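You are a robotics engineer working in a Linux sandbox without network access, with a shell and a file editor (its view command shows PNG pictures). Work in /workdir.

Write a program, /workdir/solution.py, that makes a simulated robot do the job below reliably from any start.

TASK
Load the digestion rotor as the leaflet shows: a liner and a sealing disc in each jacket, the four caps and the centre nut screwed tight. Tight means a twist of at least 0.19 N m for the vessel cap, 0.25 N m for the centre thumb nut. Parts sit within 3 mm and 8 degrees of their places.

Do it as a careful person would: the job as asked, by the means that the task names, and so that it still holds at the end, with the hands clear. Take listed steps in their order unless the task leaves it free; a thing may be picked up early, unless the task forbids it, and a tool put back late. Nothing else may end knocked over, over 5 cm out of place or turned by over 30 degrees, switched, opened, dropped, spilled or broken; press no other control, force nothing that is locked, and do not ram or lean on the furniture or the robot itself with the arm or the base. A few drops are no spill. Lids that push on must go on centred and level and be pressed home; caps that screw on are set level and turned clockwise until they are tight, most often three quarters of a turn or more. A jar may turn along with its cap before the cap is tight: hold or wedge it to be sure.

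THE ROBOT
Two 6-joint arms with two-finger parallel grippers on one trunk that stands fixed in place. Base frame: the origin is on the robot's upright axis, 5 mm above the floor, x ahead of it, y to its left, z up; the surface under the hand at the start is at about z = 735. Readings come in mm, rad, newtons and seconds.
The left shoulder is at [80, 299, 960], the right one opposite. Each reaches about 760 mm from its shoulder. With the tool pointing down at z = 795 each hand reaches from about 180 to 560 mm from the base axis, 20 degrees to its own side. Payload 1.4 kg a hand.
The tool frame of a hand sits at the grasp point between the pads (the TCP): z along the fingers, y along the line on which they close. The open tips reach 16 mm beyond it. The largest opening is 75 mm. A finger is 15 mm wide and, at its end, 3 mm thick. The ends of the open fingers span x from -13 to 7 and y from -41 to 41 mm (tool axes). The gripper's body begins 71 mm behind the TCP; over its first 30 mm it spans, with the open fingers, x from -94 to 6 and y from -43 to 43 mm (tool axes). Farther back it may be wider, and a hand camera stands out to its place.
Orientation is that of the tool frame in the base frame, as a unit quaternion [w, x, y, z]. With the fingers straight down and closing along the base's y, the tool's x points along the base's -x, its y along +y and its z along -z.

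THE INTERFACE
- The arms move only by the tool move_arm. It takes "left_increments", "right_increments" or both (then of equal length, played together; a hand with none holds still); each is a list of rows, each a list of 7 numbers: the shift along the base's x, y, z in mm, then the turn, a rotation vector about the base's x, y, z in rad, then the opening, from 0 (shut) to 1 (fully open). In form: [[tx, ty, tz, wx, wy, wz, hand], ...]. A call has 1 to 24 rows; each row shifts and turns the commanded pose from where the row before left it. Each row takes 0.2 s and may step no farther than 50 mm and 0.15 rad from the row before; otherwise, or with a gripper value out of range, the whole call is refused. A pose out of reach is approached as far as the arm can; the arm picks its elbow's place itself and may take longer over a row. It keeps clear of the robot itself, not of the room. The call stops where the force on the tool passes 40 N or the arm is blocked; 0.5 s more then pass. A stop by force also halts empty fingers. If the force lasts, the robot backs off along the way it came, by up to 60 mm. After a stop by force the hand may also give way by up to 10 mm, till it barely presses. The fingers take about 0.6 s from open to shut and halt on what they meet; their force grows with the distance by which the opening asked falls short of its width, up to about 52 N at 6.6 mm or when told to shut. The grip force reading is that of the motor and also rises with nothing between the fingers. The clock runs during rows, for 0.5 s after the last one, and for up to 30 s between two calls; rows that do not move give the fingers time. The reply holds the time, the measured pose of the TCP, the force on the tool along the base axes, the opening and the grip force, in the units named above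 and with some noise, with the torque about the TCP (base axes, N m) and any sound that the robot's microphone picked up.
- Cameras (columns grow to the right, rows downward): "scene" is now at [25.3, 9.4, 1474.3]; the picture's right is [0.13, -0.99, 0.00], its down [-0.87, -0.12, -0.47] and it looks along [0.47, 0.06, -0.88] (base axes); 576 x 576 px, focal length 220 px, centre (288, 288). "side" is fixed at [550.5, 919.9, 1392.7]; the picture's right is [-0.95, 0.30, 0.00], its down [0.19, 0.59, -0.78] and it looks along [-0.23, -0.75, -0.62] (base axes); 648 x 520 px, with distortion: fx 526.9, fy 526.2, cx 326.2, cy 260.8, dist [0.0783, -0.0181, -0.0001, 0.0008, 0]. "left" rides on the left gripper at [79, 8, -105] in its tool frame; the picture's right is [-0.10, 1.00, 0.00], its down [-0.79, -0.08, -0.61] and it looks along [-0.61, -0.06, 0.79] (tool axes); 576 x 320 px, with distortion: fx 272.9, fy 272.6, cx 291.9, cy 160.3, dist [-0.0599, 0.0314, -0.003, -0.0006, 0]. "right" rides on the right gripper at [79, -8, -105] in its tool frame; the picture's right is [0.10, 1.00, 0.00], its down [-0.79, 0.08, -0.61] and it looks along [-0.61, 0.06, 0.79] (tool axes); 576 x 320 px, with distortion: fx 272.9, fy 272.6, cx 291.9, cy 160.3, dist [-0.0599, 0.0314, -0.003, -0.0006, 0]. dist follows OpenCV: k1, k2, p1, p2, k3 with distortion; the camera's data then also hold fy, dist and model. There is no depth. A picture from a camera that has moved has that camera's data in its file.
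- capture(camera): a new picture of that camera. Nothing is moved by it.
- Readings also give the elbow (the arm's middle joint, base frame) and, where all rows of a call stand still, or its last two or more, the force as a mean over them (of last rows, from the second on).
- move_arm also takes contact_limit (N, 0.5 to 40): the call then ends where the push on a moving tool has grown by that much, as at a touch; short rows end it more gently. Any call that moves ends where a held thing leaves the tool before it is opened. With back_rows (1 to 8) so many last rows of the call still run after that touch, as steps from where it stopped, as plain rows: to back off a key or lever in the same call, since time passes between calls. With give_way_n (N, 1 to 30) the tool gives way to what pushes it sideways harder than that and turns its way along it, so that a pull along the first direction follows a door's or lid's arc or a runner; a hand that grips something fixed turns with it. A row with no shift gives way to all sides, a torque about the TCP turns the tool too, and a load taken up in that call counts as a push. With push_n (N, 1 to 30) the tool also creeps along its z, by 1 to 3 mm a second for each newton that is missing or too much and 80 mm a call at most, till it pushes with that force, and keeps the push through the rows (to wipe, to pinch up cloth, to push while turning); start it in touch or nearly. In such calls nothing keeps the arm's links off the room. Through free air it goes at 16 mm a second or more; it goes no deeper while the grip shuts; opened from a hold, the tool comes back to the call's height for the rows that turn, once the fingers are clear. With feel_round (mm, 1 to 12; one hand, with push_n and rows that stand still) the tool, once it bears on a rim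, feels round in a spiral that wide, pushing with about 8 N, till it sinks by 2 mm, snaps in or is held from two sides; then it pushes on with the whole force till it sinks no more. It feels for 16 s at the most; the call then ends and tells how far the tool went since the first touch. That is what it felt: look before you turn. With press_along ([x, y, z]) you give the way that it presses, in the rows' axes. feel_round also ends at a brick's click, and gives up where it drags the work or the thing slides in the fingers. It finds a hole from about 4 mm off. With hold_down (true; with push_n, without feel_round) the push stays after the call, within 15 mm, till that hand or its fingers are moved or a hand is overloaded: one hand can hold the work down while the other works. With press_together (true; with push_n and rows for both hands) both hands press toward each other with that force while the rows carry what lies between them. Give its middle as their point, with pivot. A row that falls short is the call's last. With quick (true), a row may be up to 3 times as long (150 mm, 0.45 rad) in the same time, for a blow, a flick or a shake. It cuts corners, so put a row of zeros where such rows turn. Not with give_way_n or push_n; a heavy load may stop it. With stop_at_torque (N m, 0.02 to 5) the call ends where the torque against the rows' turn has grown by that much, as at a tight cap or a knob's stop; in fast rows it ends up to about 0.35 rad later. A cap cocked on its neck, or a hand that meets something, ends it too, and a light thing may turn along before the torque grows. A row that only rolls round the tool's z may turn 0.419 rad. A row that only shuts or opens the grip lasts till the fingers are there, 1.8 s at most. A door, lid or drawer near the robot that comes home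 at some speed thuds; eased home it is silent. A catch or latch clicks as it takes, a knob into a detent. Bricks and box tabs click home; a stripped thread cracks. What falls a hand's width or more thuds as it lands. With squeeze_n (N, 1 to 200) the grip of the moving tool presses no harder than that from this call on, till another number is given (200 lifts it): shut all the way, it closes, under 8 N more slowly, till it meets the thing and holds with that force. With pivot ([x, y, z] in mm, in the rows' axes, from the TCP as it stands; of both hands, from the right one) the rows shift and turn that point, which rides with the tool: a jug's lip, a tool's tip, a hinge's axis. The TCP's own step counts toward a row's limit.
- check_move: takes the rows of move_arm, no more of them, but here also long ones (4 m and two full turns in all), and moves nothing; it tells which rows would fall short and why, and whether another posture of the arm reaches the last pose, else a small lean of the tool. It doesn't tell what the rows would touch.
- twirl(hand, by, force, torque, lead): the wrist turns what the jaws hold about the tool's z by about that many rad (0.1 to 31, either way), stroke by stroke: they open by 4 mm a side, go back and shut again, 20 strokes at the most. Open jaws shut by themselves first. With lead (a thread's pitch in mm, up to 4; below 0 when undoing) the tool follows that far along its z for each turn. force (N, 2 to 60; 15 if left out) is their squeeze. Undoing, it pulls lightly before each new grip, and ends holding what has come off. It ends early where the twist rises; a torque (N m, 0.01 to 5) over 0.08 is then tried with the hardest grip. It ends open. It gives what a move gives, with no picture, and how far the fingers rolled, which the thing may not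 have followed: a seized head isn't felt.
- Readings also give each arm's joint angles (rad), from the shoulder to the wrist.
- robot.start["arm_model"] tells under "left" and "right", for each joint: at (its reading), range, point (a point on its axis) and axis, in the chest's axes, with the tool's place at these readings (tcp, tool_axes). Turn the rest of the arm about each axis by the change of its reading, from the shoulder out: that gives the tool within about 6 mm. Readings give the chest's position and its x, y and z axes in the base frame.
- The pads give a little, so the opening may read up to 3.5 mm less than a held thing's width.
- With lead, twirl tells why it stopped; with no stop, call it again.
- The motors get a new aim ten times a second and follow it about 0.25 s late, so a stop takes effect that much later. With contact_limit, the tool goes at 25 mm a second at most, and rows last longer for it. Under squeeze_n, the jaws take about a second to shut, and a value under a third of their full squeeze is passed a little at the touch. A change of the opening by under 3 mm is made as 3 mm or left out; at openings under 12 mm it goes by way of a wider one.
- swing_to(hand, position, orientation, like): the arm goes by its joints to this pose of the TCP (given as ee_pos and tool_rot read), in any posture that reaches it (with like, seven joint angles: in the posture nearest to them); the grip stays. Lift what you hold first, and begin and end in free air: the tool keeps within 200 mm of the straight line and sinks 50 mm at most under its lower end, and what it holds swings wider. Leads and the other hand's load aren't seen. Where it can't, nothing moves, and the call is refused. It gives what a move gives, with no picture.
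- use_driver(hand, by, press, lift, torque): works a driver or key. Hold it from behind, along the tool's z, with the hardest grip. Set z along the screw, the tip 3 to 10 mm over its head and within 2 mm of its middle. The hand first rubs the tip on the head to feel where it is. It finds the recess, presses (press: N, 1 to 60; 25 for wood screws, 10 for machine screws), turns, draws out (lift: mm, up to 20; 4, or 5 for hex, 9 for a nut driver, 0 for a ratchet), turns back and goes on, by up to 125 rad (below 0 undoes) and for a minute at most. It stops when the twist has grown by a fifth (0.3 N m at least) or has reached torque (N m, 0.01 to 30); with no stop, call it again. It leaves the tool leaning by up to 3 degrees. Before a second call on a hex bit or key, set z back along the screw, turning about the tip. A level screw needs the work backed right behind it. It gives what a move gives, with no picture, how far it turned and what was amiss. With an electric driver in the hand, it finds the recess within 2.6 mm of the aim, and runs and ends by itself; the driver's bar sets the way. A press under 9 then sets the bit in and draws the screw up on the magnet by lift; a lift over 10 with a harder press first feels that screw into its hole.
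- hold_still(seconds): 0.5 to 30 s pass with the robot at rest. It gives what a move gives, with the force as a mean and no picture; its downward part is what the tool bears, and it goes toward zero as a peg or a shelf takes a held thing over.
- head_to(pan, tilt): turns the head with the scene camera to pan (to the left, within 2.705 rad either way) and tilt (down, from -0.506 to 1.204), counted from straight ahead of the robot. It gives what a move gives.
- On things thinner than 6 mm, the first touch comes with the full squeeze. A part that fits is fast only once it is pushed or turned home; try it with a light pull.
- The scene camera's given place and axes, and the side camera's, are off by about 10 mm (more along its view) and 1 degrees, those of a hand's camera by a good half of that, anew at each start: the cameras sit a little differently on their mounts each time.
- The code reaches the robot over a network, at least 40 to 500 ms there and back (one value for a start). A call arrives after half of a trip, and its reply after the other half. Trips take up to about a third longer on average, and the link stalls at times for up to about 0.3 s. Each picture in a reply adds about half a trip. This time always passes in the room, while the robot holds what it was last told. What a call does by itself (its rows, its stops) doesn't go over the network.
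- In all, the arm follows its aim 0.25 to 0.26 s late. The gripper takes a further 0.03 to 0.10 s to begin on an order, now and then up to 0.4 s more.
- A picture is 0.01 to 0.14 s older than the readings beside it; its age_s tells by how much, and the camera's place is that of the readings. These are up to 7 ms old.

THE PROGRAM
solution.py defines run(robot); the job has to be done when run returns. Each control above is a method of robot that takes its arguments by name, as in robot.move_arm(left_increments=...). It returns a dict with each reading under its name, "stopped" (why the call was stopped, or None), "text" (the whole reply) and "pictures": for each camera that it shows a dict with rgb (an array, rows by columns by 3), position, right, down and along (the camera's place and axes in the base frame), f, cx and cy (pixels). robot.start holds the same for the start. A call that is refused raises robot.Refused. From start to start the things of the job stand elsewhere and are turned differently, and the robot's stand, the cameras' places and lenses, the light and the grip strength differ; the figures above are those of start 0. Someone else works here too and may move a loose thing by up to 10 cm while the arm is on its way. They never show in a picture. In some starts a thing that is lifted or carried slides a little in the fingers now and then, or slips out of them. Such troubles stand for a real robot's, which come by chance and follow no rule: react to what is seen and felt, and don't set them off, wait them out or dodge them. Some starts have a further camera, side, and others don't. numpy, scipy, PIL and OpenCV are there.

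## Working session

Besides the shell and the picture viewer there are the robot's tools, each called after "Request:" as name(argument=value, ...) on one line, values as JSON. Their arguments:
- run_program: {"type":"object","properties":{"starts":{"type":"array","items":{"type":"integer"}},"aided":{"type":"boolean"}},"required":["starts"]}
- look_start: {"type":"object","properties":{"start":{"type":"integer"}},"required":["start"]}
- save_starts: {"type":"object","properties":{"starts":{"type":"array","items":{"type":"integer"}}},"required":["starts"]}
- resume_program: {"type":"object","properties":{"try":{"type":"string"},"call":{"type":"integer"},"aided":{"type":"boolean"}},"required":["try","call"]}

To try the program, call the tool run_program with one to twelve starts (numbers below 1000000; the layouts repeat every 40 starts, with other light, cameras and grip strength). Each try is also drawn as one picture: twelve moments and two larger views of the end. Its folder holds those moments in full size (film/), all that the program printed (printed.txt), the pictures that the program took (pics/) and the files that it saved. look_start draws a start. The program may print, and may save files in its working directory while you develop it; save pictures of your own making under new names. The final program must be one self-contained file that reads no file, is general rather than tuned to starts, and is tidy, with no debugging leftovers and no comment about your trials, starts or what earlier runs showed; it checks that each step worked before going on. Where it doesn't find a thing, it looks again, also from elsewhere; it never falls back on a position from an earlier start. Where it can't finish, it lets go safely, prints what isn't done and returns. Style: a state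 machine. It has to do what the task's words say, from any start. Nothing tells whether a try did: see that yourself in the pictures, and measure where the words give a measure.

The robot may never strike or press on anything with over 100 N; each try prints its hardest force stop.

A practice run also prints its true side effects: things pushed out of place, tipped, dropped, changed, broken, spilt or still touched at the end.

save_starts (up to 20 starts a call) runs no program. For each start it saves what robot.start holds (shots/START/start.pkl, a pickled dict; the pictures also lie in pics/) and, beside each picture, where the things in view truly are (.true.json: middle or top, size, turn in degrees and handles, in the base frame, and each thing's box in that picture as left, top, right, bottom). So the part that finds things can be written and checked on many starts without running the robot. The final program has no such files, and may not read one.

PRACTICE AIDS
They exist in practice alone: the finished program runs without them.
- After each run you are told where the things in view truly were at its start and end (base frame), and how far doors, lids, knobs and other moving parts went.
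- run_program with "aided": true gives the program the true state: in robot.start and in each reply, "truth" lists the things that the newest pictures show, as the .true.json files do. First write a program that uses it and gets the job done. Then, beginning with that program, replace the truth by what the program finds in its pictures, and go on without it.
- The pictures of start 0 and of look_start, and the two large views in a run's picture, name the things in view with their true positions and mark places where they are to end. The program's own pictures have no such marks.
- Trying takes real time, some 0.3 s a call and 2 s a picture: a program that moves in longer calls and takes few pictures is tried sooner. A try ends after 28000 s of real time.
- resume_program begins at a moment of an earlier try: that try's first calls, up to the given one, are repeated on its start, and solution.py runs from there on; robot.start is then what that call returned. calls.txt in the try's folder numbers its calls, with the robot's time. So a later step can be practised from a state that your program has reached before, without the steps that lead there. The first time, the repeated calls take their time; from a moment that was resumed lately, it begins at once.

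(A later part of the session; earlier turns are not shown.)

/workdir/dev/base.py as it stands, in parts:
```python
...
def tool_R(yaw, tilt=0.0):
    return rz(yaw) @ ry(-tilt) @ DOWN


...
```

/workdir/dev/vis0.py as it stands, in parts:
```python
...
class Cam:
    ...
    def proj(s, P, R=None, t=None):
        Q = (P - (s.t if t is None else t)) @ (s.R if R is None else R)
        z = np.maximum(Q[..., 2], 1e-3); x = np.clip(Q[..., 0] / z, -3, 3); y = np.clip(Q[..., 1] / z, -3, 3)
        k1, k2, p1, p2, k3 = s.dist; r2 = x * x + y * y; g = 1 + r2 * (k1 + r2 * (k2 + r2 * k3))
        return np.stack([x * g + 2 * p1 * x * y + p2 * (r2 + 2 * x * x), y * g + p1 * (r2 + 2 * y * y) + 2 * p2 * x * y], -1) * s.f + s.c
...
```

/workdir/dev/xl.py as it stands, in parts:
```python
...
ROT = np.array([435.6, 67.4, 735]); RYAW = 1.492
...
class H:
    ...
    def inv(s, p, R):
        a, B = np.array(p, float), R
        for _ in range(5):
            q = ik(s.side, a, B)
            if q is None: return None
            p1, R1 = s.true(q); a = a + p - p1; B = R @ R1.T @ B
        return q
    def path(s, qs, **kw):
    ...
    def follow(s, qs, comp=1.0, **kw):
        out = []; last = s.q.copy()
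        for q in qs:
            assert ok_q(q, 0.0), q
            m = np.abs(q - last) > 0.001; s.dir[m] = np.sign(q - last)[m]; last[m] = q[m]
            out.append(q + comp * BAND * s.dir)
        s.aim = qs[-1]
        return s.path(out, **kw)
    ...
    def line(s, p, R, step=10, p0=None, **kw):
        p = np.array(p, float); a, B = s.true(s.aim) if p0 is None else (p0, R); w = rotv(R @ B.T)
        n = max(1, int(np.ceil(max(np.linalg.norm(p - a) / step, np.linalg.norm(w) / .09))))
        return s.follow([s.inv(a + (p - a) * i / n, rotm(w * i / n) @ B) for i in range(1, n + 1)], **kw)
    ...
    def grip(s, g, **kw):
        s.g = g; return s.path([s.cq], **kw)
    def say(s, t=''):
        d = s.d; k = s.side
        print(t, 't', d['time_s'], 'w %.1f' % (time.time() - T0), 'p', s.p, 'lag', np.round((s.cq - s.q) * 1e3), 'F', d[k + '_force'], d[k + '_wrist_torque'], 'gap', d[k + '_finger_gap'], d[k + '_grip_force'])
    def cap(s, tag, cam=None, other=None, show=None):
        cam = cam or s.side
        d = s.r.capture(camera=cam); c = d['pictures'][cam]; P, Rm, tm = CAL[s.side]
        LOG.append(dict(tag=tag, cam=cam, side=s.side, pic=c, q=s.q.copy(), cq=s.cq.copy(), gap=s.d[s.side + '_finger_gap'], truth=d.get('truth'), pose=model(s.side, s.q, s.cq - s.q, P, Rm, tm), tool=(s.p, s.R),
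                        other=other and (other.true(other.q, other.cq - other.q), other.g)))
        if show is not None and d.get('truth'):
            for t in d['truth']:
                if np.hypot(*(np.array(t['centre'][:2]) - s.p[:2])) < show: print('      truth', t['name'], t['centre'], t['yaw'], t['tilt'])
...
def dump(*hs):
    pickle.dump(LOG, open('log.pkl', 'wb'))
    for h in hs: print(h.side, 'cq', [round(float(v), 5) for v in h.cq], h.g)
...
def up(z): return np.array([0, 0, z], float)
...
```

Request:
run_program(starts=[3,5,8,11,14,17,22,24,27,33,36,39], aided=true)

```text
start 3: the program ran to its end; ended at 10 s after 7 calls; force stops 0; side effects: none; picture: runs/013_start3/film.png
truly, at the start (base frame, mm): pressure jacket middle [383.0, 478.0, 787.0], turned -60.0 degrees; sample liner middle [584.0, 286.0, 783.0], turned 92.0 degrees; sealing disc middle [237.0, 412.0, 756.0], turned 82.0 degrees; pressure jacket middle [438.0, 280.0, 787.0], turned 20.0 degrees; sample liner middle [291.0, 330.0, 783.0], turned -148.0 degrees; sealing disc middle [295.0, 85.0, 756.0], turned -42.0 degrees; pressure jacket middle [333.0, 409.0, 787.0], turned -82.0 degrees; sample liner middle [378.0, 593.0, 783.0], turned 75.0 degrees; sealing disc middle [365.0, -26.0, 756.0], turned -130.0 degrees; pressure jacket middle [371.0, 270.0, 787.0], turned -114.0 degrees; sample liner middle [415.0, 363.0, 783.0], turned 126.0 degrees; sealing disc middle [336.0, 175.0, 756.0], turned -165.0 degrees; rotor shield middle [509.0, -54.0, 759.0], turned -86.0 degrees; vessel cap middle [712.0, 10.0, 766.0], turned 148.0 degrees; vessel cap middle [717.0, -153.0, 766.0], turned 43.0 degrees; vessel cap middle [641.0, -271.0, 766.0], turned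 124.0 degrees
truly, at the end (base frame, mm): pressure jacket middle [383.0, 478.0, 787.0], turned -60.0 degrees; sample liner middle [584.0, 286.0, 783.0], turned 92.0 degrees; sealing disc middle [237.0, 412.0, 756.0], turned 82.0 degrees; pressure jacket middle [438.0, 280.0, 787.0], turned 20.0 degrees; sample liner middle [291.0, 330.0, 783.0], turned -148.0 degrees; sealing disc middle [295.0, 85.0, 756.0], turned -42.0 degrees; pressure jacket middle [333.0, 409.0, 787.0], turned -82.0 degrees; sample liner middle [378.0, 593.0, 783.0], turned 75.0 degrees; sealing disc middle [365.0, -26.0, 756.0], turned -130.0 degrees; pressure jacket middle [371.0, 270.0, 787.0], turned -114.0 degrees; sample liner middle [415.0, 363.0, 783.0], turned 126.0 degrees; sealing disc middle [336.0, 175.0, 756.0], turned -165.0 degrees; rotor shield middle [509.0, -54.0, 759.0], turned -86.0 degrees; vessel cap middle [712.0, 10.0, 766.0], turned 148.0 degrees; vessel cap middle [717.0, -153.0, 766.0], turned 43.0 degrees; vessel cap middle [641.0, -271.0, 766.0], turned 124.0 degrees
wall 5323.34365439415
wall 5331.610241889954

start 5: the program ran to its end; ended at 10 s after 7 calls; force stops 0; side effects: none; picture: runs/013_start5/film.png
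truly, at the start (base frame, mm): pressure jacket middle [292.0, 35.0, 770.0], turned 139.0 degrees; sample liner middle [206.0, 245.0, 766.0], turned -140.0 degrees; sealing disc middle [258.0, -149.0, 739.0], turned -46.0 degrees; pressure jacket middle [379.0, 322.0, 770.0], turned 56.0 degrees; sample liner middle [337.0, 388.0, 766.0], turned 25.0 degrees; sealing disc middle [556.0, 119.0, 739.0], turned 21.0 degrees; pressure jacket middle [407.0, 506.0, 770.0], turned 121.0 degrees; sample liner middle [539.0, 268.0, 766.0], turned -74.0 degrees; sealing disc middle [350.0, -201.0, 739.0], turned -87.0 degrees; pressure jacket middle [517.0, 460.0, 770.0], turned -152.0 degrees; sample liner middle [307.0, 280.0, 766.0], turned 19.0 degrees; sealing disc middle [286.0, 136.0, 739.0], turned 47.0 degrees; rotor shield middle [488.0, -180.0, 742.0], turned 28.0 degrees; vessel cap middle [321.0, -273.0, 749.0], turned 95.0 degrees; vessel cap middle [495.0, -382.0, 749.0], turned 81.0 degrees; vessel cap middle [654.0, -10.0, 749.0], turned 155.0 degrees
truly, at the end (base frame, mm): pressure jacket middle [292.0, 35.0, 770.0], turned 139.0 degrees; sample liner middle [206.0, 245.0, 766.0], turned -140.0 degrees; sealing disc middle [258.0, -149.0, 739.0], turned -46.0 degrees; pressure jacket middle [379.0, 322.0, 770.0], turned 56.0 degrees; sample liner middle [337.0, 388.0, 766.0], turned 25.0 degrees; sealing disc middle [556.0, 119.0, 739.0], turned 21.0 degrees; pressure jacket middle [407.0, 506.0, 770.0], turned 121.0 degrees; sample liner middle [539.0, 268.0, 766.0], turned -74.0 degrees; sealing disc middle [350.0, -201.0, 739.0], turned -87.0 degrees; pressure jacket middle [517.0, 460.0, 770.0], turned -152.0 degrees; sample liner middle [307.0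, 280.0, 766.0], turned 19.0 degrees; sealing disc middle [286.0, 136.0, 739.0], turned 47.0 degrees; rotor shield middle [488.0, -180.0, 742.0], turned 28.0 degrees; vessel cap middle [321.0, -273.0, 749.0], turned 95.0 degrees; vessel cap middle [495.0, -382.0, 749.0], turned 81.0 degrees; vessel cap middle [654.0, -10.0, 749.0], turned 155.0 degrees
wall 5285.499389886856
wall 5294.510055065155

start 8: the program ran to its end; ended at 11 s after 7 calls; force stops 0; side effects: none; picture: runs/013_start8/film.png
truly, at the start (base frame, mm): pressure jacket middle [347.0, 135.0, 777.0], turned -33.0 degrees; sample liner middle [652.0, 400.0, 773.0], turned -144.0 degrees; sealing disc middle [461.0, 112.0, 746.0], turned -130.0 degrees; pressure jacket middle [559.0, 176.0, 777.0], turned -6.0 degrees; sample liner middle [471.0, 354.0, 773.0], turned 22.0 degrees; sealing disc middle [370.0, -38.0, 746.0], turned 49.0 degrees; pressure jacket middle [543.0, 415.0, 777.0], turned 155.0 degrees; sample liner middle [493.0, 209.0, 773.0], turned -97.0 degrees; sealing disc middle [718.0, -20.0, 746.0], turned -170.0 degrees; pressure jacket middle [534.0, 341.0, 777.0], turned 173.0 degrees; sample liner middle [558.0, 94.0, 773.0], turned -169.0 degrees; sealing disc middle [370.0, 226.0, 746.0], turned 177.0 degrees; rotor shield middle [744.0, -241.0, 749.0], turned 21.0 degrees; vessel cap middle [560.0, -341.0, 756.0], turned -49.0 degrees; vessel cap middle [541.0, -552.0, 756.0], turned -128.0 degrees; vessel cap middle [396.0, -335.0, 756.0], turned 160.0 degrees
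truly, at the end (base frame, mm): pressure jacket middle [347.0, 135.0, 777.0], turned -33.0 degrees; sample liner middle [652.0, 400.0, 773.0], turned -144.0 degrees; sealing disc middle [461.0, 112.0, 746.0], turned -130.0 degrees; pressure jacket middle [559.0, 176.0, 777.0], turned -6.0 degrees; sample liner middle [471.0, 354.0, 773.0], turned 22.0 degrees; sealing disc middle [370.0, -38.0, 746.0], turned 49.0 degrees; pressure jacket middle [543.0, 415.0, 777.0], turned 155.0 degrees; sample liner middle [493.0, 209.0, 773.0], turned -97.0 degrees; sealing disc middle [718.0, -20.0, 746.0], turned -170.0 degrees; pressure jacket middle [534.0, 341.0, 777.0], turned 173.0 degrees; sample liner middle [558.0, 94.0, 773.0], turned -169.0 degrees; sealing disc middle [370.0, 226.0, 746.0], turned 177.0 degrees; rotor shield middle [744.0, -241.0, 749.0], turned 21.0 degrees; vessel cap middle [560.0, -341.0, 756.0], turned -49.0 degrees; vessel cap middle [541.0, -552.0, 756.0], turned -128.0 degrees; vessel cap middle [396.0, -335.0, 756.0], turned 160.0 degrees
wall 5324.612489461899
wall 5334.131233692169

start 11: the program ran to its end; ended at 9 s after 7 calls; force stops 0; side effects: none; picture: runs/013_start11/film.png
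truly, at the start (base frame, mm): pressure jacket middle [365.0, 91.0, 790.0], turned -17.0 degrees; sample liner middle [470.0, 210.0, 786.0], turned -67.0 degrees; sealing disc middle [468.0, 146.0, 759.0], turned 36.0 degrees; pressure jacket middle [568.0, 305.0, 790.0], turned 162.0 degrees; sample liner middle [730.0, 55.0, 786.0], turned -112.0 degrees; sealing disc middle [753.0, 197.0, 759.0], turned -103.0 degrees; pressure jacket middle [544.0, 118.0, 790.0], turned 151.0 degrees; sample liner middle [577.0, 403.0, 786.0], turned 6.0 degrees; sealing disc middle [336.0, -169.0, 759.0], turned -173.0 degrees; pressure jacket middle [473.0, 366.0, 790.0], turned 96.0 degrees; sample liner middle [541.0, 235.0, 786.0], turned -9.0 degrees; sealing disc middle [478.0, 280.0, 759.0], turned 24.0 degrees; rotor shield middle [497.0, -235.0, 762.0], turned -111.0 degrees; vessel cap middle [655.0, -285.0, 769.0], turned 48.0 degrees; vessel cap middle [541.0, -523.0, 769.0], turned -177.0 degrees; vessel cap middle [740.0, -210.0, 769.0], turned -18.0 degrees
truly, at the end (base frame, mm): pressure jacket middle [365.0, 91.0, 790.0], turned -17.0 degrees; sample liner middle [470.0, 210.0, 786.0], turned -67.0 degrees; sealing disc middle [468.0, 146.0, 759.0], turned 36.0 degrees; pressure jacket middle [568.0, 305.0, 790.0], turned 162.0 degrees; sample liner middle [730.0, 55.0, 786.0], turned -112.0 degrees; sealing disc middle [753.0, 197.0, 759.0], turned -103.0 degrees; pressure jacket middle [544.0, 118.0, 790.0], turned 151.0 degrees; sample liner middle [577.0, 403.0, 786.0], turned 6.0 degrees; sealing disc middle [336.0, -169.0, 759.0], turned -173.0 degrees; pressure jacket middle [473.0, 366.0, 790.0], turned 96.0 degrees; sample liner middle [541.0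, 235.0, 786.0], turned -9.0 degrees; sealing disc middle [478.0, 280.0, 759.0], turned 24.0 degrees; rotor shield middle [497.0, -235.0, 762.0], turned -111.0 degrees; vessel cap middle [655.0, -285.0, 769.0], turned 48.0 degrees; vessel cap middle [541.0, -523.0, 769.0], turned -177.0 degrees; vessel cap middle [740.0, -210.0, 769.0], turned -18.0 degrees
wall 5325.348370075226
wall 5333.78368973732

start 14: the program ran to its end; ended at 12 s after 7 calls; force stops 0; side effects: none; picture: runs/013_start14/film.png
truly, at the start (base frame, mm): pressure jacket middle [586.0, 198.0, 788.0], turned -91.0 degrees; sample liner middle [508.0, 561.0, 784.0], turned 107.0 degrees; sealing disc middle [322.0, 391.0, 757.0], turned -142.0 degrees; pressure jacket middle [264.0, 122.0, 788.0], turned 88.0 degrees; sample liner middle [286.0, 560.0, 784.0], turned -176.0 degrees; sealing disc middle [227.0, 200.0, 757.0], turned -156.0 degrees; pressure jacket middle [189.0, 465.0, 788.0], turned -177.0 degrees; sample liner middle [327.0, 489.0, 784.0], turned 74.0 degrees; sealing disc middle [222.0, 285.0, 757.0], turned -96.0 degrees; pressure jacket middle [380.0, 313.0, 788.0], turned 114.0 degrees; sample liner middle [521.0, 476.0, 784.0], turned 70.0 degrees; sealing disc middle [563.0, 263.0, 757.0], turned 26.0 degrees; rotor shield middle [465.0, -51.0, 760.0], turned -83.0 degrees; vessel cap middle [482.0, -213.0, 767.0], turned 172.0 degrees; vessel cap middle [708.0, -129.0, 767.0], turned 39.0 degrees; vessel cap middle [348.0, -130.0, 767.0], turned 116.0 degrees
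truly, at the end (base frame, mm): pressure jacket middle [586.0, 198.0, 788.0], turned -91.0 degrees; sample liner middle [508.0, 561.0, 784.0], turned 107.0 degrees; sealing disc middle [322.0, 391.0, 757.0], turned -142.0 degrees; pressure jacket middle [264.0, 122.0, 788.0], turned 88.0 degrees; sample liner middle [286.0, 560.0, 784.0], turned -176.0 degrees; sealing disc middle [227.0, 200.0, 757.0], turned -156.0 degrees; pressure jacket middle [189.0, 465.0, 788.0], turned -177.0 degrees; sample liner middle [327.0, 489.0, 784.0], turned 74.0 degrees; sealing disc middle [222.0, 285.0, 757.0], turned -96.0 degrees; pressure jacket middle [380.0, 313.0, 788.0], turned 114.0 degrees; sample liner middle [521.0, 476.0, 784.0], turned 70.0 degrees; sealing disc middle [563.0, 263.0, 757.0], turned 26.0 degrees; rotor shield middle [465.0, -51.0, 760.0], turned -83.0 degrees; vessel cap middle [482.0, -213.0, 767.0], turned 172.0 degrees; vessel cap middle [708.0, -129.0, 767.0], turned 39.0 degrees; vessel cap middle [348.0, -130.0, 767.0], turned 116.0 degrees
wall 5305.631551742554
wall 5315.534680843353

start 17: the program ran to its end; ended at 13 s after 7 calls; force stops 0; side effects: none; picture: runs/013_start17/film.png
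truly, at the start (base frame, mm): pressure jacket middle [228.0, 206.0, 774.0], turned -48.0 degrees; sample liner middle [503.0, 506.0, 770.0], turned -160.0 degrees; sealing disc middle [218.0, 491.0, 743.0], turned -113.0 degrees; pressure jacket middle [200.0, 332.0, 774.0], turned -143.0 degrees; sample liner middle [542.0, 399.0, 770.0], turned -146.0 degrees; sealing disc middle [300.0, 38.0, 743.0], turned 13.0 degrees; pressure jacket middle [379.0, 600.0, 774.0], turned -103.0 degrees; sample liner middle [205.0, 430.0, 750.0], turned 96.0 degrees; sealing disc middle [275.0, 130.0, 743.0], turned 89.0 degrees; pressure jacket middle [278.0, 625.0, 774.0], turned -63.0 degrees; sample liner middle [274.0, 402.0, 770.0], turned 159.0 degrees; sealing disc middle [181.0, 271.0, 743.0], turned 7.0 degrees; rotor shield middle [484.0, -79.0, 746.0], turned -167.0 degrees; vessel cap middle [334.0, -103.0, 753.0], turned -133.0 degrees; vessel cap middle [380.0, -368.0, 753.0], turned 137.0 degrees; vessel cap middle [497.0, -242.0, 753.0], turned -81.0 degrees
truly, at the end (base frame, mm): pressure jacket middle [228.0, 206.0, 774.0], turned -48.0 degrees; sample liner middle [503.0, 506.0, 770.0], turned -160.0 degrees; sealing disc middle [218.0, 491.0, 743.0], turned -113.0 degrees; pressure jacket middle [200.0, 332.0, 774.0], turned -143.0 degrees; sample liner middle [542.0, 399.0, 770.0], turned -146.0 degrees; sealing disc middle [300.0, 38.0, 743.0], turned 13.0 degrees; pressure jacket middle [379.0, 600.0, 774.0], turned -103.0 degrees; sample liner middle [205.0, 430.0, 750.0], turned 96.0 degrees; sealing disc middle [275.0, 130.0, 743.0], turned 89.0 degrees; pressure jacket middle [278.0, 625.0, 774.0], turned -63.0 degrees; sample liner middle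 [274.0, 402.0, 770.0], turned 159.0 degrees; sealing disc middle [181.0, 271.0, 743.0], turned 7.0 degrees; rotor shield middle [484.0, -79.0, 746.0], turned -167.0 degrees; vessel cap middle [334.0, -103.0, 753.0], turned -133.0 degrees; vessel cap middle [380.0, -368.0, 753.0], turned 137.0 degrees; vessel cap middle [497.0, -242.0, 753.0], turned -81.0 degrees
wall 5305.906552553177
wall 5316.466108560562

start 22: the program ran to its end; ended at 11 s after 7 calls; force stops 0; side effects: none; picture: runs/013_start22/film.png
truly, at the start (base frame, mm): pressure jacket middle [335.0, 69.0, 782.0], turned 105.0 degrees; sample liner middle [387.0, 225.0, 778.0], turned 132.0 degrees; sealing disc middle [447.0, 101.0, 751.0], turned -37.0 degrees; pressure jacket middle [450.0, 199.0, 782.0], turned -43.0 degrees; sample liner middle [631.0, -54.0, 778.0], turned -97.0 degrees; sealing disc middle [367.0, 125.0, 751.0], turned 1.0 degrees; pressure jacket middle [637.0, 135.0, 782.0], turned 139.0 degrees; sample liner middle [468.0, 291.0, 778.0], turned -46.0 degrees; sealing disc middle [313.0, -20.0, 751.0], turned -39.0 degrees; pressure jacket middle [482.0, 429.0, 782.0], turned 79.0 degrees; sample liner middle [306.0, 193.0, 778.0], turned 80.0 degrees; sealing disc middle [217.0, -294.0, 751.0], turned 43.0 degrees; rotor shield middle [476.0, -286.0, 754.0], turned 74.0 degrees; vessel cap middle [244.0, -472.0, 761.0], turned -112.0 degrees; vessel cap middle [275.0, -239.0, 761.0], turned -3.0 degrees; vessel cap middle [582.0, -112.0, 761.0], turned 56.0 degrees
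truly, at the end (base frame, mm): pressure jacket middle [335.0, 69.0, 782.0], turned 105.0 degrees; sample liner middle [387.0, 225.0, 778.0], turned 132.0 degrees; sealing disc middle [447.0, 101.0, 751.0], turned -37.0 degrees; pressure jacket middle [450.0, 199.0, 782.0], turned -43.0 degrees; sample liner middle [631.0, -54.0, 778.0], turned -97.0 degrees; sealing disc middle [367.0, 125.0, 751.0], turned 1.0 degrees; pressure jacket middle [637.0, 135.0, 782.0], turned 139.0 degrees; sample liner middle [468.0, 291.0, 778.0], turned -46.0 degrees; sealing disc middle [313.0, -20.0, 751.0], turned -39.0 degrees; pressure jacket middle [482.0, 429.0, 782.0], turned 79.0 degrees; sample liner middle [306.0, 193.0, 778.0], turned 80.0 degrees; sealing disc middle [217.0, -294.0, 751.0], turned 43.0 degrees; rotor shield middle [476.0, -286.0, 754.0], turned 74.0 degrees; vessel cap middle [244.0, -472.0, 761.0], turned -112.0 degrees; vessel cap middle [275.0, -239.0, 761.0], turned -3.0 degrees; vessel cap middle [582.0, -112.0, 761.0], turned 56.0 degrees
wall 5323.720688581467
wall 5332.674419641495

start 24: the program ran to its end; ended at 13 s after 7 calls; force stops 0; side effects: none; picture: runs/013_start24/film.png
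truly, at the start (base frame, mm): pressure jacket middle [288.0, 11.0, 789.0], turned -75.0 degrees; sample liner middle [572.0, 424.0, 785.0], turned 4.0 degrees; sealing disc middle [252.0, 278.0, 758.0], turned -6.0 degrees; pressure jacket middle [362.0, 288.0, 789.0], turned -26.0 degrees; sample liner middle [299.0, 187.0, 785.0], turned 24.0 degrees; sealing disc middle [592.0, 84.0, 758.0], turned 162.0 degrees; pressure jacket middle [232.0, 173.0, 789.0], turned -162.0 degrees; sample liner middle [417.0, 354.0, 785.0], turned 11.0 degrees; sealing disc middle [284.0, -70.0, 758.0], turned -70.0 degrees; pressure jacket middle [428.0, 181.0, 789.0], turned -155.0 degrees; sample liner middle [580.0, -10.0, 785.0], turned -109.0 degrees; sealing disc middle [211.0, -254.0, 758.0], turned -144.0 degrees; rotor shield middle [426.0, -204.0, 761.0], turned -6.0 degrees; vessel cap middle [417.0, -465.0, 768.0], turned 163.0 degrees; vessel cap middle [661.0, -227.0, 768.0], turned 33.0 degrees; vessel cap middle [652.0, -90.0, 768.0], turned -129.0 degrees
truly, at the end (base frame, mm): pressure jacket middle [288.0, 11.0, 789.0], turned -75.0 degrees; sample liner middle [572.0, 424.0, 785.0], turned 4.0 degrees; sealing disc middle [252.0, 278.0, 758.0], turned -6.0 degrees; pressure jacket middle [362.0, 288.0, 789.0], turned -26.0 degrees; sample liner middle [299.0, 187.0, 785.0], turned 24.0 degrees; sealing disc middle [592.0, 84.0, 758.0], turned 162.0 degrees; pressure jacket middle [232.0, 173.0, 789.0], turned -162.0 degrees; sample liner middle [417.0, 354.0, 785.0], turned 11.0 degrees; sealing disc middle [284.0, -70.0, 758.0], turned -70.0 degrees; pressure jacket middle [428.0, 181.0, 789.0], turned -155.0 degrees; sample liner middle [580.0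, -10.0, 785.0], turned -109.0 degrees; sealing disc middle [211.0, -254.0, 758.0], turned -144.0 degrees; rotor shield middle [426.0, -204.0, 761.0], turned -6.0 degrees; vessel cap middle [417.0, -465.0, 768.0], turned 163.0 degrees; vessel cap middle [661.0, -227.0, 768.0], turned 33.0 degrees; vessel cap middle [652.0, -90.0, 768.0], turned -129.0 degrees
wall 5304.306922197342
wall 5315.000698328018

start 27: the program ran to its end; ended at 14 s after 7 calls; force stops 0; side effects: none; picture: runs/013_start27/film.png
truly, at the start (base frame, mm): pressure jacket middle [440.0, 419.0, 786.0], turned -94.0 degrees; sample liner middle [414.0, 302.0, 782.0], turned -93.0 degrees; sealing disc middle [245.0, -73.0, 755.0], turned -134.0 degrees; pressure jacket middle [365.0, 204.0, 786.0], turned -140.0 degrees; sample liner middle [294.0, 355.0, 782.0], turned 174.0 degrees; sealing disc middle [390.0, 137.0, 755.0], turned 155.0 degrees; pressure jacket middle [202.0, 247.0, 786.0], turned -94.0 degrees; sample liner middle [570.0, -14.0, 782.0], turned 154.0 degrees; sealing disc middle [259.0, 266.0, 755.0], turned -96.0 degrees; pressure jacket middle [348.0, 292.0, 786.0], turned -91.0 degrees; sample liner middle [567.0, 197.0, 782.0], turned -14.0 degrees; sealing disc middle [217.0, -179.0, 755.0], turned 170.0 degrees; rotor shield middle [615.0, -183.0, 758.0], turned 177.0 degrees; vessel cap middle [451.0, -323.0, 765.0], turned 145.0 degrees; vessel cap middle [319.0, -281.0, 765.0], turned -92.0 degrees; vessel cap middle [551.0, -353.0, 765.0], turned 147.0 degrees
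truly, at the end (base frame, mm): pressure jacket middle [440.0, 419.0, 786.0], turned -94.0 degrees; sample liner middle [414.0, 302.0, 782.0], turned -93.0 degrees; sealing disc middle [245.0, -73.0, 755.0], turned -134.0 degrees; pressure jacket middle [365.0, 204.0, 786.0], turned -140.0 degrees; sample liner middle [294.0, 355.0, 782.0], turned 174.0 degrees; sealing disc middle [390.0, 137.0, 755.0], turned 155.0 degrees; pressure jacket middle [202.0, 247.0, 786.0], turned -94.0 degrees; sample liner middle [570.0, -14.0, 782.0], turned 154.0 degrees; sealing disc middle [259.0, 266.0, 755.0], turned -96.0 degrees; pressure jacket middle [348.0, 292.0, 786.0], turned -91.0 degrees; sample liner middle [567.0, 197.0, 782.0], turned -14.0 degrees; sealing disc middle [217.0, -179.0, 755.0], turned 170.0 degrees; rotor shield middle [615.0, -183.0, 758.0], turned 177.0 degrees; vessel cap middle [451.0, -323.0, 765.0], turned 145.0 degrees; vessel cap middle [319.0, -281.0, 765.0], turned -92.0 degrees; vessel cap middle [551.0, -353.0, 765.0], turned 147.0 degrees
wall 5305.812365293503
wall 5317.395519733429

start 33: the program ran to its end; ended at 12 s after 7 calls; force stops 0; side effects: none; picture: runs/013_start33/film.png
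truly, at the start (base frame, mm): pressure jacket middle [529.0, 100.0, 781.0], turned 171.0 degrees; sample liner middle [526.0, 317.0, 777.0], turned -77.0 degrees; sealing disc middle [503.0, 191.0, 750.0], turned 176.0 degrees; pressure jacket middle [418.0, 170.0, 781.0], turned 167.0 degrees; sample liner middle [659.0, 311.0, 777.0], turned 22.0 degrees; sealing disc middle [652.0, -84.0, 750.0], turned -56.0 degrees; pressure jacket middle [327.0, 391.0, 781.0], turned 105.0 degrees; sample liner middle [538.0, 433.0, 777.0], turned 125.0 degrees; sealing disc middle [413.0, 371.0, 750.0], turned 12.0 degrees; pressure jacket middle [455.0, 246.0, 781.0], turned -82.0 degrees; sample liner middle [353.0, 13.0, 777.0], turned 169.0 degrees; sealing disc middle [345.0, 104.0, 750.0], turned 92.0 degrees; rotor shield middle [522.0, -216.0, 753.0], turned -2.0 degrees; vessel cap middle [314.0, -99.0, 760.0], turned -14.0 degrees; vessel cap middle [656.0, -220.0, 760.0], turned -46.0 degrees; vessel cap middle [363.0, -186.0, 760.0], turned 66.0 degrees
truly, at the end (base frame, mm): pressure jacket middle [529.0, 100.0, 781.0], turned 171.0 degrees; sample liner middle [526.0, 317.0, 777.0], turned -77.0 degrees; sealing disc middle [503.0, 191.0, 750.0], turned 176.0 degrees; pressure jacket middle [418.0, 170.0, 781.0], turned 167.0 degrees; sample liner middle [659.0, 311.0, 777.0], turned 22.0 degrees; sealing disc middle [652.0, -84.0, 750.0], turned -56.0 degrees; pressure jacket middle [327.0, 391.0, 781.0], turned 105.0 degrees; sample liner middle [538.0, 433.0, 777.0], turned 125.0 degrees; sealing disc middle [413.0, 371.0, 750.0], turned 12.0 degrees; pressure jacket middle [455.0, 246.0, 781.0], turned -82.0 degrees; sample liner middle [353.0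, 13.0, 777.0], turned 169.0 degrees; sealing disc middle [345.0, 104.0, 750.0], turned 92.0 degrees; rotor shield middle [522.0, -216.0, 753.0], turned -2.0 degrees; vessel cap middle [314.0, -99.0, 760.0], turned -14.0 degrees; vessel cap middle [656.0, -220.0, 760.0], turned -46.0 degrees; vessel cap middle [363.0, -186.0, 760.0], turned 66.0 degrees
wall 5285.900555849075
wall 5295.659609556198

start 36: the program ran to its end; ended at 13 s after 8 calls; force stops 0; side effects: none; picture: runs/013_start36/film.png
truly, at the start (base frame, mm): pressure jacket middle [263.0, 627.0, 787.0], turned 2.0 degrees; sample liner middle [606.0, 389.0, 783.0], turned -174.0 degrees; sealing disc middle [254.0, 290.0, 756.0], turned -121.0 degrees; pressure jacket middle [320.0, 405.0, 787.0], turned -156.0 degrees; sample liner middle [596.0, 463.0, 783.0], turned 22.0 degrees; sealing disc middle [291.0, 507.0, 756.0], turned 131.0 degrees; pressure jacket middle [355.0, 520.0, 787.0], turned 168.0 degrees; sample liner middle [564.0, 718.0, 783.0], turned -160.0 degrees; sealing disc middle [415.0, 362.0, 756.0], turned -63.0 degrees; pressure jacket middle [316.0, 302.0, 787.0], turned -151.0 degrees; sample liner middle [225.0, 461.0, 783.0], turned -56.0 degrees; sealing disc middle [340.0, 199.0, 756.0], turned 38.0 degrees; rotor shield middle [543.0, 6.0, 759.0], turned 103.0 degrees; vessel cap middle [769.0, -43.0, 766.0], turned -68.0 degrees; vessel cap middle [314.0, 116.0, 766.0], turned 65.0 degrees; vessel cap middle [371.0, 19.0, 766.0], turned -138.0 degrees
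truly, at the end (base frame, mm): pressure jacket middle [263.0, 627.0, 787.0], turned 2.0 degrees; sample liner middle [606.0, 389.0, 783.0], turned -174.0 degrees; sealing disc middle [254.0, 290.0, 756.0], turned -121.0 degrees; pressure jacket middle [320.0, 405.0, 787.0], turned -156.0 degrees; sample liner middle [596.0, 463.0, 783.0], turned 22.0 degrees; sealing disc middle [291.0, 507.0, 756.0], turned 131.0 degrees; pressure jacket middle [355.0, 520.0, 787.0], turned 168.0 degrees; sample liner middle [564.0, 718.0, 783.0], turned -160.0 degrees; sealing disc middle [415.0, 362.0, 756.0], turned -63.0 degrees; pressure jacket middle [316.0, 302.0, 787.0], turned -151.0 degrees; sample liner middle [225.0, 461.0, 783.0], turned -56.0 degrees; sealing disc middle [340.0, 199.0, 756.0], turned 38.0 degrees; rotor shield middle [543.0, 6.0, 759.0], turned 103.0 degrees; vessel cap middle [769.0, -43.0, 766.0], turned -68.0 degrees; vessel cap middle [314.0, 116.0, 766.0], turned 65.0 degrees; vessel cap middle [371.0, 19.0, 766.0], turned -138.0 degrees
wall 5286.159475564957
wall 5297.364792585373

start 39: the program ran to its end; ended at 11 s after 7 calls; force stops 0; side effects: none; picture: runs/013_start39/film.png
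truly, at the start (base frame, mm): pressure jacket middle [469.0, 231.0, 770.0], turned -119.0 degrees; sample liner middle [480.0, 137.0, 766.0], turned 77.0 degrees; sealing disc middle [452.0, 41.0, 739.0], turned -2.0 degrees; pressure jacket middle [633.0, 9.0, 770.0], turned 159.0 degrees; sample liner middle [399.0, 235.0, 766.0], turned 35.0 degrees; sealing disc middle [285.0, 212.0, 739.0], turned -33.0 degrees; pressure jacket middle [343.0, 121.0, 770.0], turned -93.0 degrees; sample liner middle [513.0, 332.0, 766.0], turned -100.0 degrees; sealing disc middle [612.0, -51.0, 739.0], turned -167.0 degrees; pressure jacket middle [632.0, 95.0, 770.0], turned -171.0 degrees; sample liner middle [624.0, -133.0, 766.0], turned 171.0 degrees; sealing disc middle [291.0, -9.0, 739.0], turned 34.0 degrees; rotor shield middle [503.0, -362.0, 742.0], turned -1.0 degrees; vessel cap middle [358.0, -251.0, 749.0], turned -154.0 degrees; vessel cap middle [491.0, -501.0, 749.0], turned 2.0 degrees; vessel cap middle [313.0, -334.0, 749.0], turned 27.0 degrees
truly, at the end (base frame, mm): pressure jacket middle [469.0, 231.0, 770.0], turned -119.0 degrees; sample liner middle [480.0, 137.0, 766.0], turned 77.0 degrees; sealing disc middle [452.0, 41.0, 739.0], turned -2.0 degrees; pressure jacket middle [633.0, 9.0, 770.0], turned 159.0 degrees; sample liner middle [399.0, 235.0, 766.0], turned 35.0 degrees; sealing disc middle [285.0, 212.0, 739.0], turned -33.0 degrees; pressure jacket middle [343.0, 121.0, 770.0], turned -93.0 degrees; sample liner middle [513.0, 332.0, 766.0], turned -100.0 degrees; sealing disc middle [612.0, -51.0, 739.0], turned -167.0 degrees; pressure jacket middle [632.0, 95.0, 770.0], turned -171.0 degrees; sample liner middle [624.0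, -133.0, 766.0], turned 171.0 degrees; sealing disc middle [291.0, -9.0, 739.0], turned 34.0 degrees; rotor shield middle [503.0, -362.0, 742.0], turned -1.0 degrees; vessel cap middle [358.0, -251.0, 749.0], turned -154.0 degrees; vessel cap middle [491.0, -501.0, 749.0], turned 2.0 degrees; vessel cap middle [313.0, -334.0, 749.0], turned 27.0 degrees
wall 5285.013083934784
wall 5294.63529086113
```

```bash
cd /workdir/dev; python3 - <<'E'
from xl import *
from PIL import Image
LOG = pickle.load(open('../runs/012_start0/log.pkl', 'rb'))
print([(i,l['tag'],l['cam']) for i,l in enumerate(LOG)][14:])
ims=[]
for i in (14,16,17,24,25,26,27,28):
    l=LOG[i]; t,R=l['pose']; c=Cam(l['pic'],R,t)
    r=[m for m in LOG[:i+1] if m['cam']=='right'][-1]; p=r['tool'][0]-[0,0,18]
    u=c.proj(p).astype(int); w=int(273*36/((p-t)@R[:,2]))
    im=np.pad(l['pic']['rgb'],((200,200),(200,200),(0,0)))[200+u[1]-w:200+u[1]+w,200+u[0]-w:200+u[0]+w][::-1,::-1]
    ims.append((255*(cv2.resize(im,(470,470),interpolation=cv2.INTER_CUBIC)/255)**.6).astype(np.uint8))
Image.fromarray(np.vstack([np.hstack(ims[:4]),np.hstack(ims[4:])])).save('../v/a.png')
print([round(float(v),5) for v in LOG[16]['cq']])
E
grep -n "14[01]\.[0-9] s" ../runs/012_start0/calls.txt
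```

```text
[(14, 'at', 'right'), (15, 'up', 'right'), (16, 'over', 'right'), (17, 'other', 'left'), (18, 'in', 'right'), (19, 'other', 'left'), (20, 'in', 'right'), (21, 'other', 'left'), (22, 'in', 'right'), (23, 'other', 'left'), (24, 'in', 'right'), (25, 'other', 'left'), (26, 'in', 'right'), (27, 'other', 'left'), (28, 'other', 'left')]
[0.7303, 0.79621, 0.81096, 1.08285, 0.34908, 0.61295]
99:99 140.8 s move_arm
100:100 141.1 s capture
101:101 141.5 s capture
```

View /workdir/v/a.png

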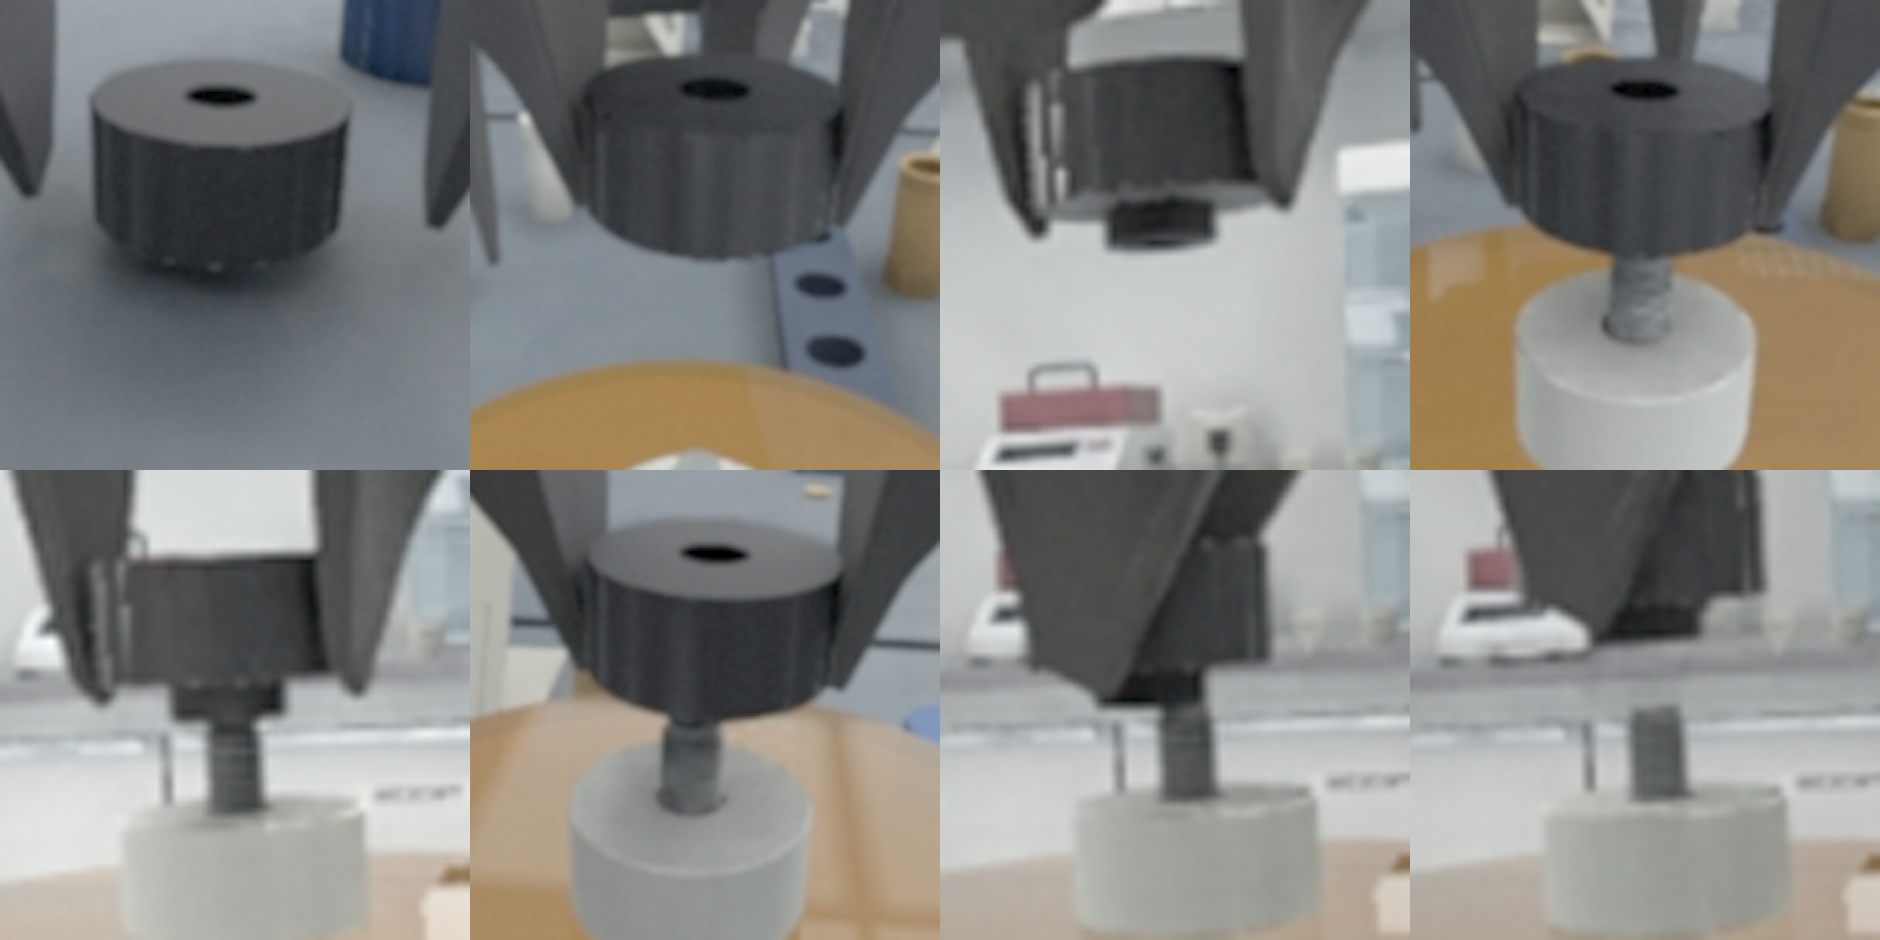

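```bash
cd /workdir; cat > solution.py <<'E'
import sys; sys.path.insert(0, '/workdir/dev')
from xl import *
def yaw_of(R): return math.atan2(-R[0, 1], R[1, 1])
def run(robot):
    sys.stdout = open('out.txt', 'w', buffering=1)
    L = H(robot, 'left', [-0.07329, 0.23032, 2.00833, 0.57692, -0.67899, -1.11038], 1); R = H(robot, 'right', [0.7303, 0.79621, 0.81096, 1.08285, 0.34908, 0.61295], 0.0)
    t = 0.52; C = ROT
    def P(z, y): return C + up(z) - rz(y) @ [4.3, 0, 0], tool_R(y, t)
    def arc(z0, z1, y0, y1, n, **kw):
        R.follow([R.inv(*P(z0 + (z1 - z0) * i / n, y0 + (y1 - y0) * i / n)) for i in range(1, n + 1)], **kw)
        R.say('arc %.3f %s' % (y1 - yaw_of(R.R), R.p - P(0, y1)[0]))
        return y1 - yaw_of(R.R)
    try:
        R.line(*P(195, 1.4), 10); R.line(*P(175, 1.4), 5); R.say(R.p - P(0, 1.4)[0]); R.cap('in'); L.cap('other')
        arc(175, 175, 1.4, 0.8, 6); arc(175, 175, 0.8, 0.2, 6); arc(175, 175, 0.2, -0.2, 4); R.cap('in'); L.cap('other')
        R.line(*P(192, -0.2), 5); R.say('pull'); L.cap('other')
        if R.p[2] > 735 + 185: return
        z = 179
        R.line(*P(z, -0.2), 5)
        for k in range(30):
            R.grip(0.63); arc(z, z, -0.2, 1.8, 8, quick=True); R.grip(0.0)
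            e = arc(z, z - 0.6, 1.8, -0.2, 14 if k % 2 else 8, quick=k % 2 == 0); z -= 0.6
            if k % 5 == 0: L.cap('other')
            if e < -0.04: break
        L.cap('other')
    finally:
        dump(L, R)
E
```

```text
(no output)
```

Request:
resume_program(try="012_start0", call=99, aided=true)

```text
start 0: the program crashed; ended at 169 s after 21 calls; force stops 0; side effects: mw nut is still touched; picture: runs/014_start0/film.png
truly, at the start (base frame, mm): pressure jacket middle [410.0, 337.0, 775.0], turned -40.0 degrees; sample liner middle [451.0, 263.0, 771.0], turned -116.0 degrees; sealing disc middle [207.0, -15.0, 744.0], turned 150.0 degrees; pressure jacket middle [598.0, 395.0, 775.0], turned 15.0 degrees; sample liner middle [316.0, 394.0, 771.0], turned -119.0 degrees; sealing disc middle [370.0, 199.0, 744.0], turned 57.0 degrees; pressure jacket middle [445.0, 482.0, 775.0], turned 100.0 degrees; sample liner middle [371.0, 492.0, 771.0], turned -125.0 degrees; sealing disc middle [605.0, 32.0, 744.0], turned 71.0 degrees; pressure jacket middle [678.0, 99.0, 775.0], turned -111.0 degrees; sample liner middle [255.0, 209.0, 771.0], turned 98.0 degrees; sealing disc middle [298.0, 8.0, 744.0], turned -138.0 degrees; rotor shield middle [426.0, -161.0, 747.0], turned -88.0 degrees; vessel cap middle [255.0, -85.0, 754.0], turned -103.0 degrees; vessel cap middle [465.0, -337.0, 754.0], turned 78.0 degrees; vessel cap middle [584.0, -360.0, 754.0], turned -101.0 degrees
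truly, at the end (base frame, mm): pressure jacket middle [400.0, 110.0, 791.0], turned -94.0 degrees; sample liner middle [400.0, 110.0, 805.0], turned -166.0 degrees; sealing disc middle [207.0, -15.0, 744.0], turned 150.0 degrees; pressure jacket middle [598.0, 395.0, 775.0], turned 15.0 degrees; sample liner middle [316.0, 394.0, 771.0], turned -119.0 degrees; sealing disc middle [399.0, 110.0, 841.0], turned 24.0 degrees; pressure jacket middle [445.0, 482.0, 775.0], turned 100.0 degrees; sample liner middle [371.0, 492.0, 771.0], turned -125.0 degrees; sealing disc middle [605.0, 32.0, 744.0], turned 71.0 degrees; pressure jacket middle [678.0, 99.0, 775.0], turned -111.0 degrees; sample liner middle [255.0, 209.0, 771.0], turned 98.0 degrees; sealing disc middle [298.0, 8.0, 744.0], turned -138.0 degrees; rotor shield middle [435.0, 67.0, 872.0], turned -72.0 degrees; vessel cap middle [255.0, -85.0, 754.0], turned -103.0 degrees; vessel cap middle [465.0, -337.0, 754.0], turned 78.0 degrees; vessel cap middle [584.0, -360.0, 754.0], turned -101.0 degrees
Traceback (most recent call last):
  File "solution.py", line 22, in run
    e = arc(z, z - 0.6, 1.8, -0.2, 14 if k % 2 else 8, quick=k % 2 == 0); z -= 0.6
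  File "solution.py", line 10, in arc
    R.follow([R.inv(*P(z0 + (z1 - z0) * i / n, y0 + (y1 - y0) * i / n)) for i in range(1, n + 1)], **kw)
    ~~~~~~~~^^^^^^^^^^^^^^^^^^^^^^^^^^^^^^^^^^^^^^^^^^^^^^^^^^^^^^^^^^^^^^^^^^^^^^^^^^^^^^^^^^^^^^^^^^^^
  File "/workdir/dev/xl.py", line 51, in follow
    return s.path(out, **kw)
           ~~~~~~^^^^^^^^^^^
  File "/workdir/dev/xl.py", line 40, in path
    d = s.r.move_arm(**{s.side + '_increments': rows[i:i + 24]}, **kw)
Refused: row 1 steps farther than a row can; nothing moved
```

```bash
cd /workdir; cat runs/014*/out.txt | sed 's/ p \[[^]]*\]//; s/  */ /g'
```

```text
[ 1.05 1.12 177.11] t 144.0 w 59.0 lag [-3. 17. 8. -3. 2. 5.] F [-1.9, -1.3, 4.3] [-0.21, 0.15, 0.02] gap 37.0 52.2
arc -0.004 [ 0.23 2.14 177.91] t 146.9 w 65.1 lag [ 1. -6. 2. 4. -6. -9.] F [1.5, -0.3, 1.4] [-0.16, 0.19, 0.09] gap 37.0 52.0
arc -0.008 [ 0.84 0.97 177.13] t 148.9 w 68.9 lag [ 1. 26. -25. 32. 1. -17.] F [-5.0, -7.3, -1.5] [-0.17, -0.01, 0.07] gap 37.0 52.1
arc -0.010 [ 1.17 0.32 177. ] t 150.5 w 72.0 lag [ 1. 23. -21. 25. 5. -18.] F [-5.4, -7.6, -2.0] [-0.17, 0.09, 0.08] gap 37.0 52.2
pull t 153.1 w 77.2 lag [ -1. -2. -34. 37. 18. 10.] F [-8.3, -11.1, -8.1] [0.49, -0.57, 0.05] gap 37.0 52.4
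arc 0.001 [ -1.06 0.57 177.77] t 158.6 w 83.9 lag [ -6. 14. -13. 13. 7. 10.] F [-12.6, -7.9, -3.9] [-0.05, -0.1, -0.09] gap 47.0 0.0
arc -0.009 [ 0.78 0.46 177.16] t 162.2 w 89.6 lag [ 2. 23. -32. 34. -0. -16.] F [-5.3, -8.6, -0.8] [-0.26, 0.21, 0.13] gap 36.5 52.1
arc -0.001 [ -1.23 -0.6 177.91] t 166.7 w 94.3 lag [ -6. 20. -21. 14. 11. 7.] F [-11.2, -6.3, -3.7] [-0.01, -0.05, -0.11] gap 47.7 0.0
left cq [-0.07329, 0.23032, 2.00833, 0.57692, -0.67899, -1.11038] 1
right cq [0.69043, 0.90608, 0.80511, 1.14848, 0.49602, 1.05183] 0.0
```

```bash
cd /workdir; sed -i 's/14 if k % 2 else 8, quick=k % 2 == 0/10 if k % 2 else 7, quick=True/' solution.py
```

```text
(no output)
```

Request:
resume_program(try="012_start0", call=99, aided=true)

```text
start 0: the program ran to its end; ended at 313 s after 93 calls; force stops 0; side effects: mw nut is still touched; picture: runs/015_start0/film.png
truly, at the start (base frame, mm): pressure jacket middle [410.0, 337.0, 775.0], turned -40.0 degrees; sample liner middle [451.0, 263.0, 771.0], turned -116.0 degrees; sealing disc middle [207.0, -15.0, 744.0], turned 150.0 degrees; pressure jacket middle [598.0, 395.0, 775.0], turned 15.0 degrees; sample liner middle [316.0, 394.0, 771.0], turned -119.0 degrees; sealing disc middle [370.0, 199.0, 744.0], turned 57.0 degrees; pressure jacket middle [445.0, 482.0, 775.0], turned 100.0 degrees; sample liner middle [371.0, 492.0, 771.0], turned -125.0 degrees; sealing disc middle [605.0, 32.0, 744.0], turned 71.0 degrees; pressure jacket middle [678.0, 99.0, 775.0], turned -111.0 degrees; sample liner middle [255.0, 209.0, 771.0], turned 98.0 degrees; sealing disc middle [298.0, 8.0, 744.0], turned -138.0 degrees; rotor shield middle [426.0, -161.0, 747.0], turned -88.0 degrees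; vessel cap middle [255.0, -85.0, 754.0], turned -103.0 degrees; vessel cap middle [465.0, -337.0, 754.0], turned 78.0 degrees; vessel cap middle [584.0, -360.0, 754.0], turned -101.0 degrees
truly, at the end (base frame, mm): pressure jacket middle [449.0, 124.0, 791.0], turned -160.0 degrees; sample liner middle [449.0, 124.0, 805.0], turned 128.0 degrees; sealing disc middle [207.0, -15.0, 744.0], turned 150.0 degrees; pressure jacket middle [598.0, 395.0, 775.0], turned 15.0 degrees; sample liner middle [316.0, 394.0, 771.0], turned -119.0 degrees; sealing disc middle [449.0, 125.0, 841.0], turned -41.0 degrees; pressure jacket middle [445.0, 482.0, 775.0], turned 100.0 degrees; sample liner middle [371.0, 492.0, 771.0], turned -125.0 degrees; sealing disc middle [605.0, 32.0, 744.0], turned 71.0 degrees; pressure jacket middle [678.0, 99.0, 775.0], turned -111.0 degrees; sample liner middle [255.0, 209.0, 771.0], turned 98.0 degrees; sealing disc middle [298.0, 8.0, 744.0], turned -138.0 degrees; rotor shield middle [426.0, 75.0, 872.0], turned -137.0 degrees; vessel cap middle [255.0, -85.0, 754.0], turned -103.0 degrees; vessel cap middle [465.0, -337.0, 754.0], turned 78.0 degrees; vessel cap middle [584.0, -360.0, 754.0], turned -101.0 degrees
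```

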